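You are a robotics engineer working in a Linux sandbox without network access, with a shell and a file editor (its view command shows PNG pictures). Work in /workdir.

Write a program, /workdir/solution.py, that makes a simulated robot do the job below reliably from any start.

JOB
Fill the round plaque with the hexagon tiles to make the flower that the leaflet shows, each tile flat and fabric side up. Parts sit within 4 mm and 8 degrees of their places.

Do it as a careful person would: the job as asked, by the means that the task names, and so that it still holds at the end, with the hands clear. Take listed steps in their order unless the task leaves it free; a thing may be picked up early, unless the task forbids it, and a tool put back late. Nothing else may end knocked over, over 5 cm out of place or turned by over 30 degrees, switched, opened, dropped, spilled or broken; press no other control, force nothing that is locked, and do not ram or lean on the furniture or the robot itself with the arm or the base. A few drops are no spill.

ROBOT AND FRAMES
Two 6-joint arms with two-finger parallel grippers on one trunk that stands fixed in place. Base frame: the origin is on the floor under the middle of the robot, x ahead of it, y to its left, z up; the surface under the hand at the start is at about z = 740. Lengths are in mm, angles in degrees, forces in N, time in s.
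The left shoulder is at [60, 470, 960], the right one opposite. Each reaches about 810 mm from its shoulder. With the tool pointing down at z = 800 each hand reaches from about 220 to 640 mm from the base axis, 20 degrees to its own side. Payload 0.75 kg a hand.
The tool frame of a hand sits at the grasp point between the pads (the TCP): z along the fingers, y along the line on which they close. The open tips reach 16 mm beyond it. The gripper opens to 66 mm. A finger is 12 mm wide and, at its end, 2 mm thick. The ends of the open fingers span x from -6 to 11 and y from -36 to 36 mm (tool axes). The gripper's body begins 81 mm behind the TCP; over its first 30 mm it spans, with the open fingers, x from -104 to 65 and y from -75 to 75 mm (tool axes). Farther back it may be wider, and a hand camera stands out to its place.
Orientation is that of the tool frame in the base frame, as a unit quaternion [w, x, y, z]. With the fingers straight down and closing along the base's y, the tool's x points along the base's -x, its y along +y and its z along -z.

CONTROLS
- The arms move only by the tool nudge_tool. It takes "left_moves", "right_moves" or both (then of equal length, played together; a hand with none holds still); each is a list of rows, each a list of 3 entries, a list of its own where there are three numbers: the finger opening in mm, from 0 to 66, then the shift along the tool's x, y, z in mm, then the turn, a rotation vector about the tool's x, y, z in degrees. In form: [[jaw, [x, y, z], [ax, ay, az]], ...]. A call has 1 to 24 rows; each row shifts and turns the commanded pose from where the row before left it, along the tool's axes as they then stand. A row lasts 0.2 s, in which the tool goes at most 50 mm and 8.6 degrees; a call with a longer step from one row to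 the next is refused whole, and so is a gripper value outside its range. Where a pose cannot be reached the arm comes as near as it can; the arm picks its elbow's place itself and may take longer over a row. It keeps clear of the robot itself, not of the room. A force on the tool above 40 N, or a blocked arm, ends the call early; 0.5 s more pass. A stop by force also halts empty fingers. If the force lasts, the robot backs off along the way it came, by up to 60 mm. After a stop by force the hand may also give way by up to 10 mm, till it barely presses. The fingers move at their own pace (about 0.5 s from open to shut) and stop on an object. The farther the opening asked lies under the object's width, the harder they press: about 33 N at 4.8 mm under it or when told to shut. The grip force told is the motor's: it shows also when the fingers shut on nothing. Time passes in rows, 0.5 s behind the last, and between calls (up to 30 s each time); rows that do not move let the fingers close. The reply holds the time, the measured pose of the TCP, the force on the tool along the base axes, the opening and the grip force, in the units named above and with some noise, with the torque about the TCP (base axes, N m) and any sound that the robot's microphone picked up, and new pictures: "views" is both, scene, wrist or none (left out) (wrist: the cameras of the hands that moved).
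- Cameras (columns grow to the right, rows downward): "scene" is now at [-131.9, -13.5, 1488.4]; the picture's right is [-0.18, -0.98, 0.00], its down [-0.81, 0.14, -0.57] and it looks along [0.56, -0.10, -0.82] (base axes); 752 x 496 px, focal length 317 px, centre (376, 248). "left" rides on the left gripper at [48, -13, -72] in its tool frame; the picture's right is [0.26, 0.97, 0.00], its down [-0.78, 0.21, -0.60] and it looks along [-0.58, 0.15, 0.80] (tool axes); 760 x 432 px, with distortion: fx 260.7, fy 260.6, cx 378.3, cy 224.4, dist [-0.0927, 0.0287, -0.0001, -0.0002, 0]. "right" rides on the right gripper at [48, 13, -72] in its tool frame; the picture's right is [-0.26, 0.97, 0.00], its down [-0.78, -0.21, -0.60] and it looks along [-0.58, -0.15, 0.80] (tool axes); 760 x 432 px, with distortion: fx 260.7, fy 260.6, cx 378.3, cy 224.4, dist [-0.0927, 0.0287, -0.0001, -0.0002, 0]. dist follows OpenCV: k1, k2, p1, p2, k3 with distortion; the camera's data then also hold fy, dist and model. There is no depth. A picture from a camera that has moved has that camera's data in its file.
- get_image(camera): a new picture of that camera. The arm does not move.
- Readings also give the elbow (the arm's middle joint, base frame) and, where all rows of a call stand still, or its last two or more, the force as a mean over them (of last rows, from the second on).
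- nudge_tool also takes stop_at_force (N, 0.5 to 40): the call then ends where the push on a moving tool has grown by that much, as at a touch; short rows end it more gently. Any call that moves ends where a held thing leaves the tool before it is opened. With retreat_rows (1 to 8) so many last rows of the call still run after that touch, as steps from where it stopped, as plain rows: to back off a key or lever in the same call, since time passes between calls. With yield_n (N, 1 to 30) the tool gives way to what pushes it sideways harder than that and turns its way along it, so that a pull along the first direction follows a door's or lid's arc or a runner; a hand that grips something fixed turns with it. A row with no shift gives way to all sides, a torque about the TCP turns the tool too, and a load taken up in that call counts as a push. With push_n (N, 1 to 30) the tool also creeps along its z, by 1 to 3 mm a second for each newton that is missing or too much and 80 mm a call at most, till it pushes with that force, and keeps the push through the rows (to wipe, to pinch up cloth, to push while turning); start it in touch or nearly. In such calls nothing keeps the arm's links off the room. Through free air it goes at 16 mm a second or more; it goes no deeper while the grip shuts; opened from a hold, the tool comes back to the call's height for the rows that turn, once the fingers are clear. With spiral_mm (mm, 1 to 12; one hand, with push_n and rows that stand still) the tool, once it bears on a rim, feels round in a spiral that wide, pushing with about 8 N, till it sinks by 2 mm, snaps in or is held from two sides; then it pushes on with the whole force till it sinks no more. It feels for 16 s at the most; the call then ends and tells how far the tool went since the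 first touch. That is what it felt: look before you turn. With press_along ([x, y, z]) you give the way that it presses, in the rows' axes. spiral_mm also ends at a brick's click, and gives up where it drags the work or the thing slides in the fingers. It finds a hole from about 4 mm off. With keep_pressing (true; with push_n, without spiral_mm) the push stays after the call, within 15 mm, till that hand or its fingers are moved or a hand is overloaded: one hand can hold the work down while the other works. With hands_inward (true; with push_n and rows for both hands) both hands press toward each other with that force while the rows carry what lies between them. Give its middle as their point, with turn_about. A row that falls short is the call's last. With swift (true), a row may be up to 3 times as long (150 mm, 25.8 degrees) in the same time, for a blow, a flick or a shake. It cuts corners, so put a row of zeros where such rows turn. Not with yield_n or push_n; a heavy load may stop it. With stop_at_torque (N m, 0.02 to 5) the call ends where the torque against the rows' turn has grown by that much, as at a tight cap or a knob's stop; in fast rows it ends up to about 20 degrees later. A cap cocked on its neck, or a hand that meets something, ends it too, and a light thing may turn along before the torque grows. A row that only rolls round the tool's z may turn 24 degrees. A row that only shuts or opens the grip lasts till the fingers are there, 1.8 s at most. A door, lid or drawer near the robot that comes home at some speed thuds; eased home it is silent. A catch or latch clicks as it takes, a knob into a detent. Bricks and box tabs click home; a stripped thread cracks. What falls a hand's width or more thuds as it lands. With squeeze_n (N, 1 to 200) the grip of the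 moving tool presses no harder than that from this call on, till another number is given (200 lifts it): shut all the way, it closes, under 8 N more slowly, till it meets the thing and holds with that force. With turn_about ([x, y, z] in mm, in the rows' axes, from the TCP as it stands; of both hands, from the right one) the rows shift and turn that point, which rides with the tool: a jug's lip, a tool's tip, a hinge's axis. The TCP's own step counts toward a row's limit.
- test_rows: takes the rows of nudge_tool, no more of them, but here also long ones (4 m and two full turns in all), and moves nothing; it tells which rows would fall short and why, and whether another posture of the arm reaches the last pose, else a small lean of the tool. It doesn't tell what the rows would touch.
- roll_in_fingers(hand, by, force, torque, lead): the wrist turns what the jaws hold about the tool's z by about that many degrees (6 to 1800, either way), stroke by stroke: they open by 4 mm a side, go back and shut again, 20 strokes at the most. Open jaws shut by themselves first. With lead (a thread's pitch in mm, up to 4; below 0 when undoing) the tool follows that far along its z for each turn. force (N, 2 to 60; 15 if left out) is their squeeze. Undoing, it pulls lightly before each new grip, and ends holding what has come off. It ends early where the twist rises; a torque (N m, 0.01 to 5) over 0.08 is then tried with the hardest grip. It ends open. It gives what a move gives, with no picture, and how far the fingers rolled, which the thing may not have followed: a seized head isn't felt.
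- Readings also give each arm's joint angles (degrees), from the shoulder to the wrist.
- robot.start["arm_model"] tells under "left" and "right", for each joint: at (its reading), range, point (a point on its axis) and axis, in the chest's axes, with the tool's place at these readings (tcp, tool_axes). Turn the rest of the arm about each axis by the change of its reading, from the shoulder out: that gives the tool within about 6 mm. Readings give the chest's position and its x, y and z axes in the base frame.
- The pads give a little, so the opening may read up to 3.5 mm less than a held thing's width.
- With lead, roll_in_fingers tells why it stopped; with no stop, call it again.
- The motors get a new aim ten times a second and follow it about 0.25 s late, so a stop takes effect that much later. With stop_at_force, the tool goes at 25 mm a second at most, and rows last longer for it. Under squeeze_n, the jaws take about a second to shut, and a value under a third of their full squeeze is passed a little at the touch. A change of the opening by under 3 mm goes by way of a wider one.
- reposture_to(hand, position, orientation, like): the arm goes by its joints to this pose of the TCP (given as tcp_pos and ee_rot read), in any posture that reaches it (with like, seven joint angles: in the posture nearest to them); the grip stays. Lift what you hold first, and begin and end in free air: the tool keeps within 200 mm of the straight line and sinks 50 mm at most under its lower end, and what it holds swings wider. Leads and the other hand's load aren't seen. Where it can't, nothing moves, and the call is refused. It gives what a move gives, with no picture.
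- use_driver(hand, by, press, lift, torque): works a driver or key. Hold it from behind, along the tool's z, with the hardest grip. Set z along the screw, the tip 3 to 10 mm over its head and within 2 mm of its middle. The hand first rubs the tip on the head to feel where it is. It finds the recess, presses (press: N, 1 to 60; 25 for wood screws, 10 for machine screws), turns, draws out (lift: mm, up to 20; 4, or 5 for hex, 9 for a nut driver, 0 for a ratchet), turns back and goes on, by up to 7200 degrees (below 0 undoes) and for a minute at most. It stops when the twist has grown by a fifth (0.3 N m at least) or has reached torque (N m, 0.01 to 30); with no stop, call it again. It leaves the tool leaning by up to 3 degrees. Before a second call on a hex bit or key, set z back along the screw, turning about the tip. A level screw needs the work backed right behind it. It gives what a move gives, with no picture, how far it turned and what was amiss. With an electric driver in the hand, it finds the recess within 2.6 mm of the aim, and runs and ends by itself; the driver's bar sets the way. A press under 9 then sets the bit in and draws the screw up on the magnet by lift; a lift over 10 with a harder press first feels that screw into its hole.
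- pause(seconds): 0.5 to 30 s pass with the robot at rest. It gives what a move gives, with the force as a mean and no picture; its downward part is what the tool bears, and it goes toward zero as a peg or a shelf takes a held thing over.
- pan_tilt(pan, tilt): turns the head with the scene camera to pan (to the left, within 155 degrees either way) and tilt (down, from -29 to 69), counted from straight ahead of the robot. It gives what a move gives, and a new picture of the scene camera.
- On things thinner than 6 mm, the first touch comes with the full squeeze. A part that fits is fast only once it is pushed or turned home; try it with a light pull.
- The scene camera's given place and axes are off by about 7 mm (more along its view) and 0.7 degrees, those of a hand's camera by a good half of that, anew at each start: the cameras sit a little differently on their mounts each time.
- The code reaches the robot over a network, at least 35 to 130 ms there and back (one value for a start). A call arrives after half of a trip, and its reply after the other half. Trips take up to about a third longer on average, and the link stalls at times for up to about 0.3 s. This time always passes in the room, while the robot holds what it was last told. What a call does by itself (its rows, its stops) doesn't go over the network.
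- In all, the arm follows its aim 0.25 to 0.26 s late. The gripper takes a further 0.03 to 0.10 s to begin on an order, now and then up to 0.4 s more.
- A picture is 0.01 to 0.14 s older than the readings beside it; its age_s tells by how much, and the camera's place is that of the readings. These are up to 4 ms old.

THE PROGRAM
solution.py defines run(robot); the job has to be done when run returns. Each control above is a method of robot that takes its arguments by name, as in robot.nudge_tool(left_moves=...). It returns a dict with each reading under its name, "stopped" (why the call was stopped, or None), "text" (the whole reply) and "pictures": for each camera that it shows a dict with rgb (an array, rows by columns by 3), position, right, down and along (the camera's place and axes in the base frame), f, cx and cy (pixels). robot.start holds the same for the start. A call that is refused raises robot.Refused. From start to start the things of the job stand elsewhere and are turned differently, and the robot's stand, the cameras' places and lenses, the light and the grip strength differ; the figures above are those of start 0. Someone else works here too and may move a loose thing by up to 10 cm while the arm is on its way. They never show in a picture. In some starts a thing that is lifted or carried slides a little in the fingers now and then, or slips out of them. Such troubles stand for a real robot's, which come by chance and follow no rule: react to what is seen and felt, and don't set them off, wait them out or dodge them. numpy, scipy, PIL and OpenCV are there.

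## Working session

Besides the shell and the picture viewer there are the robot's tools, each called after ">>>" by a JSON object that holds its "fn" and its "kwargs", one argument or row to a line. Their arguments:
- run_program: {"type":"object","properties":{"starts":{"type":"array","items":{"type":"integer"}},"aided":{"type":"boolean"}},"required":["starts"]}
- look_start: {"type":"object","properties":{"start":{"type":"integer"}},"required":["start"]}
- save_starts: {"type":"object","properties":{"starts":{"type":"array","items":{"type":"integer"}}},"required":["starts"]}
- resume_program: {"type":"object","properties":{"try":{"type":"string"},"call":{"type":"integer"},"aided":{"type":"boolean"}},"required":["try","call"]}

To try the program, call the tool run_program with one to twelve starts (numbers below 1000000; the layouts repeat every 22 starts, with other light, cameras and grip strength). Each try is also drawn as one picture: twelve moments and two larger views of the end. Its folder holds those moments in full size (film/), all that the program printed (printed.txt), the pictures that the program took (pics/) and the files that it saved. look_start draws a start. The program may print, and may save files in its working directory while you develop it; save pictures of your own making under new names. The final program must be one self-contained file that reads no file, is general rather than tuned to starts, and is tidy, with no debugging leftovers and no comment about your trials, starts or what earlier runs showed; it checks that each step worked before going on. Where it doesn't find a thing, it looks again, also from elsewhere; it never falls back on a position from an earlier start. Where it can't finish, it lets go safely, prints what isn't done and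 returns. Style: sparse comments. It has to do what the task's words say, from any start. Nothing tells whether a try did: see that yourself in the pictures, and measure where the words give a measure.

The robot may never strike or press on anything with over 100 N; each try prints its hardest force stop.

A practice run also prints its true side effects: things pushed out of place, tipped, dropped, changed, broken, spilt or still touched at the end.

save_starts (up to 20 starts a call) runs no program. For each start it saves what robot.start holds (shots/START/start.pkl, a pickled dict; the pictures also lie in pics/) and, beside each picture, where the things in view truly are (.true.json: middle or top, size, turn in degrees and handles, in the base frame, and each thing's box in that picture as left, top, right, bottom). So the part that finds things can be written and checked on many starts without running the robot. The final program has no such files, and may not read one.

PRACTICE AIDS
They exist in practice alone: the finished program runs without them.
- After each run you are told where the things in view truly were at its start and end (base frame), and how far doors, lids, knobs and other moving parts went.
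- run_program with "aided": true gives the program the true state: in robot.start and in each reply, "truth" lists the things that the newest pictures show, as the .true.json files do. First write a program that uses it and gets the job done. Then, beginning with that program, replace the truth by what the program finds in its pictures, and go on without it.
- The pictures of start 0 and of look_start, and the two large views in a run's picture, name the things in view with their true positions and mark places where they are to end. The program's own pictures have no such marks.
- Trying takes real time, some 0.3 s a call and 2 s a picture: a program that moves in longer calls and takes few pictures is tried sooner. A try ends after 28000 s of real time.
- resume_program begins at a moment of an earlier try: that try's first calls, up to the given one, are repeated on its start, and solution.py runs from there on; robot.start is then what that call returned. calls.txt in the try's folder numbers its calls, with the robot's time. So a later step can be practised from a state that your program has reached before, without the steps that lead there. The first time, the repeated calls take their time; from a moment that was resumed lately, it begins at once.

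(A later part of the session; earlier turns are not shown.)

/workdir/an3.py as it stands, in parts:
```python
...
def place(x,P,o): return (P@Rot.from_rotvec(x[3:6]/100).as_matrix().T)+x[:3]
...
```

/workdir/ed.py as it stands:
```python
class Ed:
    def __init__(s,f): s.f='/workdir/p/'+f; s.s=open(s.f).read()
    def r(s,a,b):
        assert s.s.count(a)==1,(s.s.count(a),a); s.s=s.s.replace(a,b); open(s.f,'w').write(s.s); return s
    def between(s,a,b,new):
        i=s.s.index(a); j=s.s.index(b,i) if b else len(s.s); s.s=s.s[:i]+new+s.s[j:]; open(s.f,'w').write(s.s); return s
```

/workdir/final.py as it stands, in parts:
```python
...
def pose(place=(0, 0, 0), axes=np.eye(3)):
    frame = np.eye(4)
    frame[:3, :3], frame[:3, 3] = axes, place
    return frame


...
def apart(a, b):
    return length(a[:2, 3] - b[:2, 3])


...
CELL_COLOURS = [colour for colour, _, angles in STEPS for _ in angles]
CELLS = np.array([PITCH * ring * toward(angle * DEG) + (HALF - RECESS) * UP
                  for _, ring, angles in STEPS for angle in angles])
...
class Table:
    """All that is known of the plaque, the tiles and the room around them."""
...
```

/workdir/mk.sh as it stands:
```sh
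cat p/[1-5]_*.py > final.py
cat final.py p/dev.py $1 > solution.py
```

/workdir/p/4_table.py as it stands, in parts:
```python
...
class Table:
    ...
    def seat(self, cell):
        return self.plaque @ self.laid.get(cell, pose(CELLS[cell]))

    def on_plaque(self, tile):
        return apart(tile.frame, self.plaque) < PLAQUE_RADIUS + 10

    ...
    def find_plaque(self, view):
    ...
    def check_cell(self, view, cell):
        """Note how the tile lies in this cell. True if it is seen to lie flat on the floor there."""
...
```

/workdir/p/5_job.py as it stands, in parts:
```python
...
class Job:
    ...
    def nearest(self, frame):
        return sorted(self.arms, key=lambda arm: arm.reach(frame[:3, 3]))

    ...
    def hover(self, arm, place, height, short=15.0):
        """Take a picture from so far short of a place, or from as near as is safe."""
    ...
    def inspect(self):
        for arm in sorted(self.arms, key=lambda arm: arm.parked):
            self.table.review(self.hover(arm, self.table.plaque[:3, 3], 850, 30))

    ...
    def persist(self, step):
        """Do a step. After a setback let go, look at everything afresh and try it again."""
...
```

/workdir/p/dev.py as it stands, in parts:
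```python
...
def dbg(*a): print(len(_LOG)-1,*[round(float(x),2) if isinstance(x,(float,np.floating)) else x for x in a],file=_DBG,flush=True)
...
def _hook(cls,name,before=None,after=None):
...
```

```bash
cd /workdir && python - <<'E'
from ed import Ed
Ed('4_table.py').r('''    def jutting(self):
''','''    def off_place(self, by):
        return [cell for cell, seat in self.laid.items() if apart(seat, pose(CELLS[cell])) > by]

    def jutting(self):
''')
Ed('5_job.py').r('''    def search(self, colour):
''','''    def look_closely(self, frame, cell):
        view = self.hover(self.nearest(frame)[0], frame[:3, 3], 828, 0)
        self.table.find_plaque(view)
        return self.table.check_cell(view, cell)

    def check_flower(self):
        self.inspect()
        for cell in self.table.off_place(3):
            self.look_closely(self.table.seat(cell), cell)

    def search(self, colour):
''').r('''        if self.table.on_plaque(tile):
            view = self.hover(self.nearest(tile.frame)[0], tile.frame[:3, 3], 828, 0)
            self.table.find_plaque(view)
            if self.table.check_cell(view, cell):
                return
''','''        if self.table.on_plaque(tile) and self.look_closely(tile.frame, cell):
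            return
''').r('''                self.persist(self.inspect)
''','''                self.persist(self.check_flower)
''').r('''    for cell, seat in job.table.laid.items():
        if apart(seat, pose(CELLS[cell])) > 4:
            print(f"Not done. A {CELL_COLOURS[cell]} tile seems to lie over 4 mm from its place.")
''','''    for cell in job.table.off_place(4):
        print(f"Not done. A {CELL_COLOURS[cell]} tile seems to lie over 4 mm from its place.")
''')
E
cat >> p/dev.py <<'E'
_hook(Table,'off_place',None,lambda r,s,by:dbg('OFF',by,r,*[f'{c}:{apart(t,pose(CELLS[c])):.1f}' for c,t in sorted(s.laid.items())]))
E
sh mk.sh
cat > ends.py <<'E'
import sys,glob,cv2,numpy as np,re
ims=[]
for d in sorted(glob.glob(f'runs/{sys.argv[1]}_start*'),key=lambda d:int(d.split('start')[1])):
    fs=sorted([f for f in glob.glob(d+'/pics/*.png') if 'scene' not in f],key=lambda f:int(re.findall(r'(\d+)_',f)[-1]))
    im=cv2.imread(fs[-1]); h=cv2.cvtColor(im,cv2.COLOR_BGR2HSV)
    m=cv2.GaussianBlur(np.float32((h[...,1]>90)&((h[...,0]>155)|(h[...,0]<3))),(0,0),45); y,x=np.unravel_index(m.argmax(),m.shape)
    c=cv2.resize(cv2.getRectSubPix(im,(380,380),(float(x),float(y))),(350,350),interpolation=cv2.INTER_AREA)
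    cv2.putText(c,d.split('start')[1],(5,22),0,.7,(255,255,255),2); ims.append(c)
while len(ims)%4: ims.append(ims[0]*0)
cv2.imwrite('tmp/ends_'+sys.argv[1]+'.png',np.vstack([np.hstack(ims[i:i+4]) for i in range(0,len(ims),4)]))
E
python ends.py 030
```

```text
(no output)
```

View /workdir/tmp/ends_030.png

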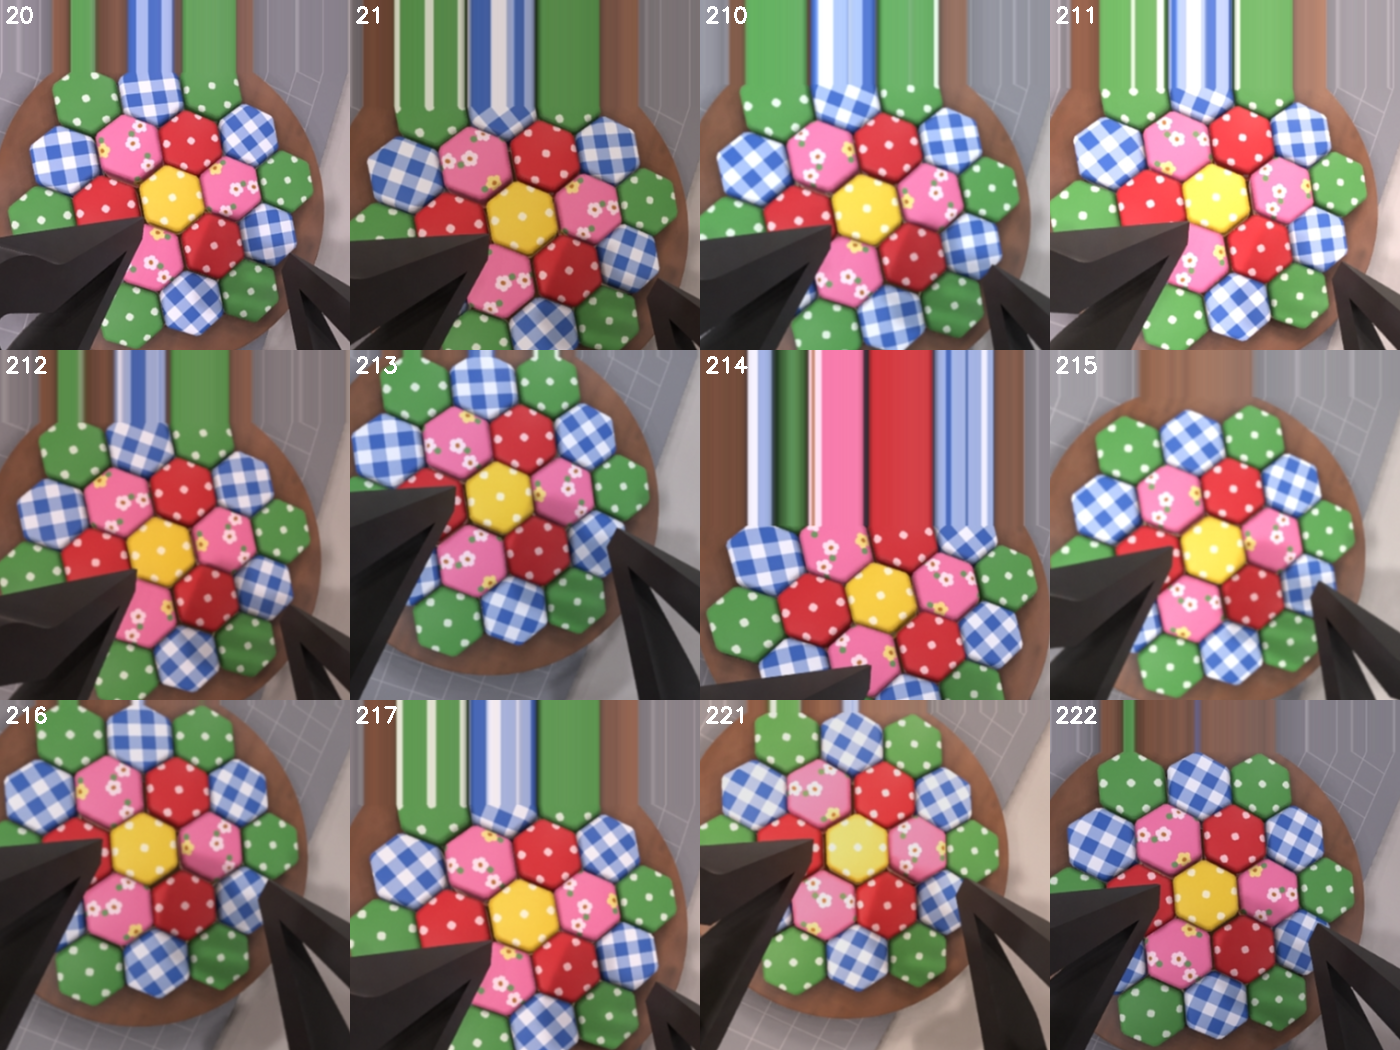

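>>> {"fn": "run_program", "kwargs": {
  "starts": [217,221]
}}

```text
start 217: the program ran to its end; ended at 990 s after 666 calls; force stops 0; side effects: none; picture: runs/031_start217/film.png
truly, at the start (base frame, mm): hexagon tile middle [695.0, 317.0, 760.0], turned 64.0 degrees; hexagon tile middle [746.0, -318.0, 757.0], turned 69.0 degrees; hexagon tile middle [522.0, 115.0, 760.0], turned 95.0 degrees; hexagon tile middle [372.0, -112.0, 749.0], turned -98.0 degrees; hexagon tile middle [437.0, -425.0, 760.0], turned -128.0 degrees; hexagon tile middle [561.0, 205.0, 760.0], turned 173.0 degrees; hexagon tile middle [656.0, 228.0, 760.0], turned -146.0 degrees; hexagon tile middle [466.0, 387.0, 758.0], turned 180.0 degrees; hexagon tile middle [605.0, -430.0, 760.0], turned 149.0 degrees; hexagon tile middle [670.0, -243.0, 760.0], turned 86.0 degrees; hexagon tile middle [396.0, 374.0, 757.0], turned 157.0 degrees; hexagon tile middle [614.0, 373.0, 760.0], turned -46.0 degrees; hexagon tile middle [356.0, 45.0, 749.0], turned -97.0 degrees; hexagon tile middle [439.0, 262.0, 760.0], turned -133.0 degrees; hexagon tile middle [373.0, -225.0, 749.0], turned -162.0 degrees; hexagon tile middle [449.0, -234.0, 760.0], turned -121.0 degrees
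truly, at the end (base frame, mm): hexagon tile middle [530.0, 30.0, 776.0], turned 30.0 degrees; hexagon tile middle [608.0, -105.0, 776.0], turned 90.0 degrees; hexagon tile middle [452.0, -15.0, 776.0], turned 90.0 degrees; hexagon tile middle [530.0, -150.0, 776.0], turned -90.0 degrees; hexagon tile middle [452.0, -105.0, 776.0], turned -30.0 degrees; hexagon tile middle [608.0, -15.0, 776.0], turned -30.0 degrees; hexagon tile middle [452.0, -60.0, 776.0], turned -150.0 degrees; hexagon tile middle [608.0, -60.0, 776.0], turned 151.0 degrees; hexagon tile middle [569.0, 8.0, 776.0], turned 150.0 degrees; hexagon tile middle [491.0, -128.0, 776.0], turned -30.0 degrees; hexagon tile middle [569.0, -127.0, 776.0], turned 90.0 degrees; hexagon tile middle [491.0, 7.0, 776.0], turned 90.0 degrees; hexagon tile middle [490.0, -37.0, 776.0], turned -90.0 degrees; hexagon tile middle [530.0, -106.0, 776.0], turned -150.0 degrees; hexagon tile middle [570.0, -36.0, 776.0], turned -150.0 degrees; hexagon tile middle [492.0, -83.0, 776.0], turned 149.0 degrees

start 221: the program ran to its end; ended at 895 s after 574 calls; force stops 0; side effects: none; picture: runs/031_start221/film.png
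truly, at the start (base frame, mm): hexagon tile middle [715.0, 278.0, 760.0], turned 172.0 degrees; hexagon tile middle [660.0, -139.0, 760.0], turned -41.0 degrees; hexagon tile middle [411.0, 248.0, 749.0], turned -128.0 degrees; hexagon tile middle [678.0, -231.0, 760.0], turned 157.0 degrees; hexagon tile middle [490.0, -279.0, 760.0], turned 11.0 degrees; hexagon tile middle [737.0, -352.0, 760.0], turned -164.0 degrees; hexagon tile middle [736.0, 411.0, 760.0], turned 176.0 degrees; hexagon tile middle [654.0, 284.0, 760.0], turned 178.0 degrees; hexagon tile middle [637.0, 370.0, 760.0], turned 87.0 degrees; hexagon tile middle [416.0, -118.0, 749.0], turned -61.0 degrees; hexagon tile middle [627.0, -339.0, 760.0], turned 61.0 degrees; hexagon tile middle [562.0, 335.0, 760.0], turned -59.0 degrees; hexagon tile middle [412.0, 370.0, 749.0], turned 75.0 degrees; hexagon tile middle [499.0, 494.0, 756.0], turned 35.0 degrees; hexagon tile middle [607.0, 497.0, 755.0], turned 154.0 degrees; hexagon tile middle [510.0, -357.0, 760.0], turned 65.0 degrees
truly, at the end (base frame, mm): hexagon tile middle [638.0, 30.0, 776.0], turned 151.0 degrees; hexagon tile middle [558.0, 164.0, 776.0], turned 31.0 degrees; hexagon tile middle [637.0, 120.0, 776.0], turned -89.0 degrees; hexagon tile middle [482.0, 28.0, 776.0], turned 151.0 degrees; hexagon tile middle [561.0, -16.0, 776.0], turned 91.0 degrees; hexagon tile middle [481.0, 118.0, 776.0], turned -89.0 degrees; hexagon tile middle [521.0, 6.0, 776.0], turned 151.0 degrees; hexagon tile middle [519.0, 141.0, 776.0], turned 151.0 degrees; hexagon tile middle [597.0, 143.0, 776.0], turned 91.0 degrees; hexagon tile middle [599.0, 7.0, 776.0], turned -89.0 degrees; hexagon tile middle [482.0, 73.0, 776.0], turned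 151.0 degrees; hexagon tile middle [637.0, 76.0, 776.0], turned -29.0 degrees; hexagon tile middle [559.0, 28.0, 776.0], turned 91.0 degrees; hexagon tile middle [520.0, 96.0, 776.0], turned -88.0 degrees; hexagon tile middle [598.0, 98.0, 776.0], turned 31.0 degrees; hexagon tile middle [520.0, 51.0, 776.0], turned 151.0 degrees
```

```bash
cd /workdir && for s in 217 221; do grep -A12 " OFF 3" runs/031_start$s/dbg.txt | cut -c1-200; done; python - <<'E'
import cv2,glob,numpy as np
ims=[]
for s in (20,21,222):
    f=sorted(glob.glob(f'runs/030_start{s}/film/11_*'))[0]; im=cv2.imread(f); print(im.shape)
    ims.append(cv2.resize(im[95:295,300:490],None,fx=2.6,fy=2.6,interpolation=cv2.INTER_CUBIC))
cv2.imwrite('tmp/b.png',np.hstack(ims))
E
```

```text
662 OFF 3 [] 0:0.2 1:0.3 2:0.2 3:0.4 4:0.5 5:0.6 6:0.4 7:0.3 8:0.4 9:0.5 10:0.4 11:0.2 12:1.3 13:1.3 14:1.1 15:0.7 16:0.6 17:2.1 18:1.9
662 LET_GO
664      l move 984.9 [493.4 -24.6 848.8] err [0.0 0.0 0.0] F [6.2, -5.2, -0.1] 65.6
664 LET_GO done [] [-11.9 -9.8 0.0]
665      l move 989.4 [431.9 638.2 977.1] err [-1.5 2.1 -2.3] F [3.3, 1.6, 0.2] 65.6
666 OFF 4 [] 0:0.2 1:0.3 2:0.2 3:0.4 4:0.5 5:0.6 6:0.4 7:0.3 8:0.4 9:0.5 10:0.4 11:0.2 12:1.3 13:1.3 14:1.1 15:0.7 16:0.6 17:2.1 18:1.9
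570 OFF 3 [] 0:0.3 1:0.2 2:0.4 3:0.4 4:0.3 5:0.2 6:0.3 7:0.4 8:0.6 9:0.1 10:0.7 11:0.8 12:2.0 13:0.3 14:1.6 15:1.3 16:1.3 17:1.2 18:2.4
570 LET_GO
572      l move 890.2 [530.9 93.6 849.2] err [0.0 0.0 0.0] F [0.8, -1.1, -0.9] 65.6
572 LET_GO done [] [-31.6 24.0 0.0]
573      l move 894.2 [431.9 638.2 977.1] err [-0.7 1.1 1.2] F [3.9, 2.3, 0.1] 65.6
574 OFF 4 [] 0:0.3 1:0.2 2:0.4 3:0.4 4:0.3 5:0.2 6:0.3 7:0.4 8:0.6 9:0.1 10:0.7 11:0.8 12:2.0 13:0.3 14:1.6 15:1.3 16:1.3 17:1.2 18:2.4
(400, 640, 3)
(400, 640, 3)
(400, 640, 3)
```

View /workdir/tmp/b.png

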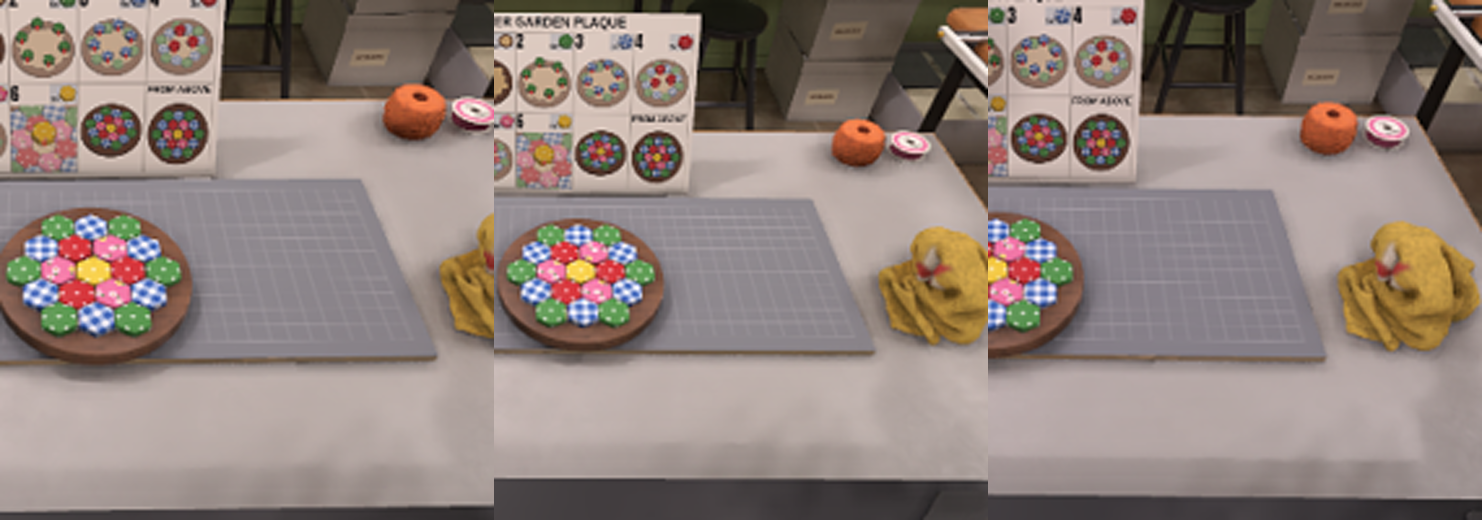

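```bash
cd /workdir && cat > p/ex11.py <<'E'

_op=Table.off_place
Table.off_place=lambda s,by:_op(s,0 if by==3 else by)
E
sh mk.sh p/ex11.py
```

```text
(no output)
```

>>> {"fn": "run_program", "kwargs": {
  "starts": [243,236]
}}

```text
start 243: the program ran to its end; ended at 1073 s after 679 calls; force stops 0; side effects: none; picture: runs/032_start243/film.png
truly, at the start (base frame, mm): hexagon tile middle [715.0, 278.0, 760.0], turned 172.0 degrees; hexagon tile middle [660.0, -139.0, 760.0], turned -41.0 degrees; hexagon tile middle [411.0, 248.0, 749.0], turned -128.0 degrees; hexagon tile middle [678.0, -231.0, 760.0], turned 157.0 degrees; hexagon tile middle [490.0, -279.0, 760.0], turned 11.0 degrees; hexagon tile middle [737.0, -352.0, 760.0], turned -164.0 degrees; hexagon tile middle [736.0, 411.0, 760.0], turned 176.0 degrees; hexagon tile middle [654.0, 284.0, 760.0], turned 178.0 degrees; hexagon tile middle [637.0, 370.0, 760.0], turned 87.0 degrees; hexagon tile middle [416.0, -118.0, 749.0], turned -61.0 degrees; hexagon tile middle [627.0, -339.0, 760.0], turned 61.0 degrees; hexagon tile middle [562.0, 335.0, 760.0], turned -59.0 degrees; hexagon tile middle [412.0, 370.0, 749.0], turned 75.0 degrees; hexagon tile middle [499.0, 494.0, 756.0], turned 35.0 degrees; hexagon tile middle [607.0, 497.0, 755.0], turned 154.0 degrees; hexagon tile middle [510.0, -357.0, 760.0], turned 65.0 degrees
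truly, at the end (base frame, mm): hexagon tile middle [634.0, 30.0, 776.0], turned 150.0 degrees; hexagon tile middle [557.0, 165.0, 776.0], turned 30.0 degrees; hexagon tile middle [635.0, 120.0, 776.0], turned -89.0 degrees; hexagon tile middle [557.0, -15.0, 776.0], turned 150.0 degrees; hexagon tile middle [478.0, 30.0, 776.0], turned 90.0 degrees; hexagon tile middle [479.0, 120.0, 776.0], turned -30.0 degrees; hexagon tile middle [518.0, 143.0, 776.0], turned 90.0 degrees; hexagon tile middle [596.0, 143.0, 776.0], turned 150.0 degrees; hexagon tile middle [635.0, 75.0, 776.0], turned 90.0 degrees; hexagon tile middle [479.0, 75.0, 776.0], turned -90.0 degrees; hexagon tile middle [517.0, 8.0, 776.0], turned 150.0 degrees; hexagon tile middle [596.0, 8.0, 776.0], turned -91.0 degrees; hexagon tile middle [556.0, 29.0, 776.0], turned 150.0 degrees; hexagon tile middle [596.0, 98.0, 776.0], turned -89.0 degrees; hexagon tile middle [516.0, 98.0, 776.0], turned 30.0 degrees; hexagon tile middle [517.0, 52.0, 776.0], turned 150.0 degrees
Looking again: a pink tile is not seen to sit flat in its place.

start 236: the program ran to its end; ended at 968 s after 629 calls; force stops 0; side effects: none; picture: runs/032_start236/film.png
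truly, at the start (base frame, mm): hexagon tile middle [583.0, 250.0, 760.0], turned -54.0 degrees; hexagon tile middle [628.0, -286.0, 760.0], turned -72.0 degrees; hexagon tile middle [591.0, 347.0, 755.0], turned 8.0 degrees; hexagon tile middle [641.0, -482.0, 760.0], turned 161.0 degrees; hexagon tile middle [386.0, -388.0, 755.0], turned 139.0 degrees; hexagon tile middle [499.0, -418.0, 760.0], turned -5.0 degrees; hexagon tile middle [734.0, 243.0, 760.0], turned 90.0 degrees; hexagon tile middle [371.0, 26.0, 749.0], turned 3.0 degrees; hexagon tile middle [358.0, 119.0, 749.0], turned 107.0 degrees; hexagon tile middle [356.0, -82.0, 749.0], turned 83.0 degrees; hexagon tile middle [380.0, -286.0, 749.0], turned 81.0 degrees; hexagon tile middle [448.0, 116.0, 760.0], turned -20.0 degrees; hexagon tile middle [536.0, 112.0, 760.0], turned 95.0 degrees; hexagon tile middle [378.0, 318.0, 749.0], turned 146.0 degrees; hexagon tile middle [429.0, 198.0, 760.0], turned -124.0 degrees; hexagon tile middle [768.0, -404.0, 749.0], turned 97.0 degrees
truly, at the end (base frame, mm): hexagon tile middle [464.0, -54.0, 776.0], turned -30.0 degrees; hexagon tile middle [541.0, -189.0, 776.0], turned -90.0 degrees; hexagon tile middle [542.0, -9.0, 776.0], turned -90.0 degrees; hexagon tile middle [620.0, -144.0, 776.0], turned -90.0 degrees; hexagon tile middle [464.0, -144.0, 776.0], turned -150.0 degrees; hexagon tile middle [620.0, -54.0, 776.0], turned 90.0 degrees; hexagon tile middle [464.0, -99.0, 776.0], turned 30.0 degrees; hexagon tile middle [580.0, -167.0, 776.0], turned -30.0 degrees; hexagon tile middle [503.0, -31.0, 776.0], turned 150.0 degrees; hexagon tile middle [503.0, -166.0, 776.0], turned 90.0 degrees; hexagon tile middle [620.0, -99.0, 776.0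], turned 90.0 degrees; hexagon tile middle [581.0, -32.0, 776.0], turned 30.0 degrees; hexagon tile middle [582.0, -76.0, 776.0], turned 30.0 degrees; hexagon tile middle [503.0, -77.0, 776.0], turned 90.0 degrees; hexagon tile middle [542.0, -144.0, 776.0], turned -151.0 degrees; hexagon tile middle [581.0, -121.0, 776.0], turned 150.0 degrees
Looking again: a red tile is not seen to sit flat in its place.
```

```bash
cd /workdir && for s in 243 236; do grep -A200 " OFF 0" runs/032_start$s/dbg.txt | grep -E "OFF|False|SETB" | sed 's/\[0, 1.*18\]//; s/\[[0-9, ]*\]//' | cut -c1-200; grep -A200 " OFF 0" runs/032_start$s/dbg.txt | grep -c True; done; grep -B2 SETBACK runs/032_start236/dbg.txt | cut -c1-150; sh mk.sh; cp final.py solution.py; awk 'length>120' solution.py | wc -l; md5sum solution.py
```

```text
631 OFF 0  0:1.4 1:1.8 2:0.1 3:0.5 4:0.5 5:0.4 6:0.5 7:0.3 8:0.1 9:0.5 10:0.6 11:1.1 12:0.6 13:1.3 14:0.9 15:0.7 16:1.5 17:1.0 18:1.4
647    cell 1 False [-0.1 0.1 1.9] y-0.5 t2.2 h21 s0.52 d156
665    cell 12 False [1.5 1.0 3.5] y1.7 t3.6 h16 s0.41 d160
679 OFF 4  0:0.4 1:1.8 2:0.4 3:0.5 4:0.5 5:0.1 6:0.6 7:0.4 8:0.3 9:0.5 10:0.8 11:1.0 12:0.6 13:1.6 14:1.3 15:0.3 16:2.0 17:1.1 18:1.5
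17
585 OFF 0  0:0.2 1:0.1 2:0.3 3:0.3 4:0.5 5:1.4 6:0.5 7:0.5 8:0.3 9:0.1 10:0.0 11:0.3 12:1.4 13:0.6 14:0.9 15:0.6 16:1.0 17:0.5 18:1.0
615    cell 12 False [1.4 0.0 3.8] y0.2 t4.1 h21 s0.43 d159
617    cell 14 False [0.8 0.6 4.5] y-0.5 t3.5 h32 s0.68 d160
629 OFF 4  0:0.4 1:0.1 2:0.4 3:0.1 4:0.6 5:0.4 6:0.6 7:0.4 8:0.4 9:0.2 10:0.2 11:0.4 12:1.4 13:0.6 14:0.9 15:0.7 16:1.0 17:0.6 18:1.0
17
413   plaque [547.7 -93.9 775.0] y0.4 t0.1 h154 s0.81
413    cell 12 False [-8.9 -1.1 -0.6] y-4.3 t1.0 h33 s0.83 d158
413 SETBACK lay a red tile is not seen to sit flat in its place 33 0.83
0
2653abf10a117b7b439f9882611b8e44  solution.py
```

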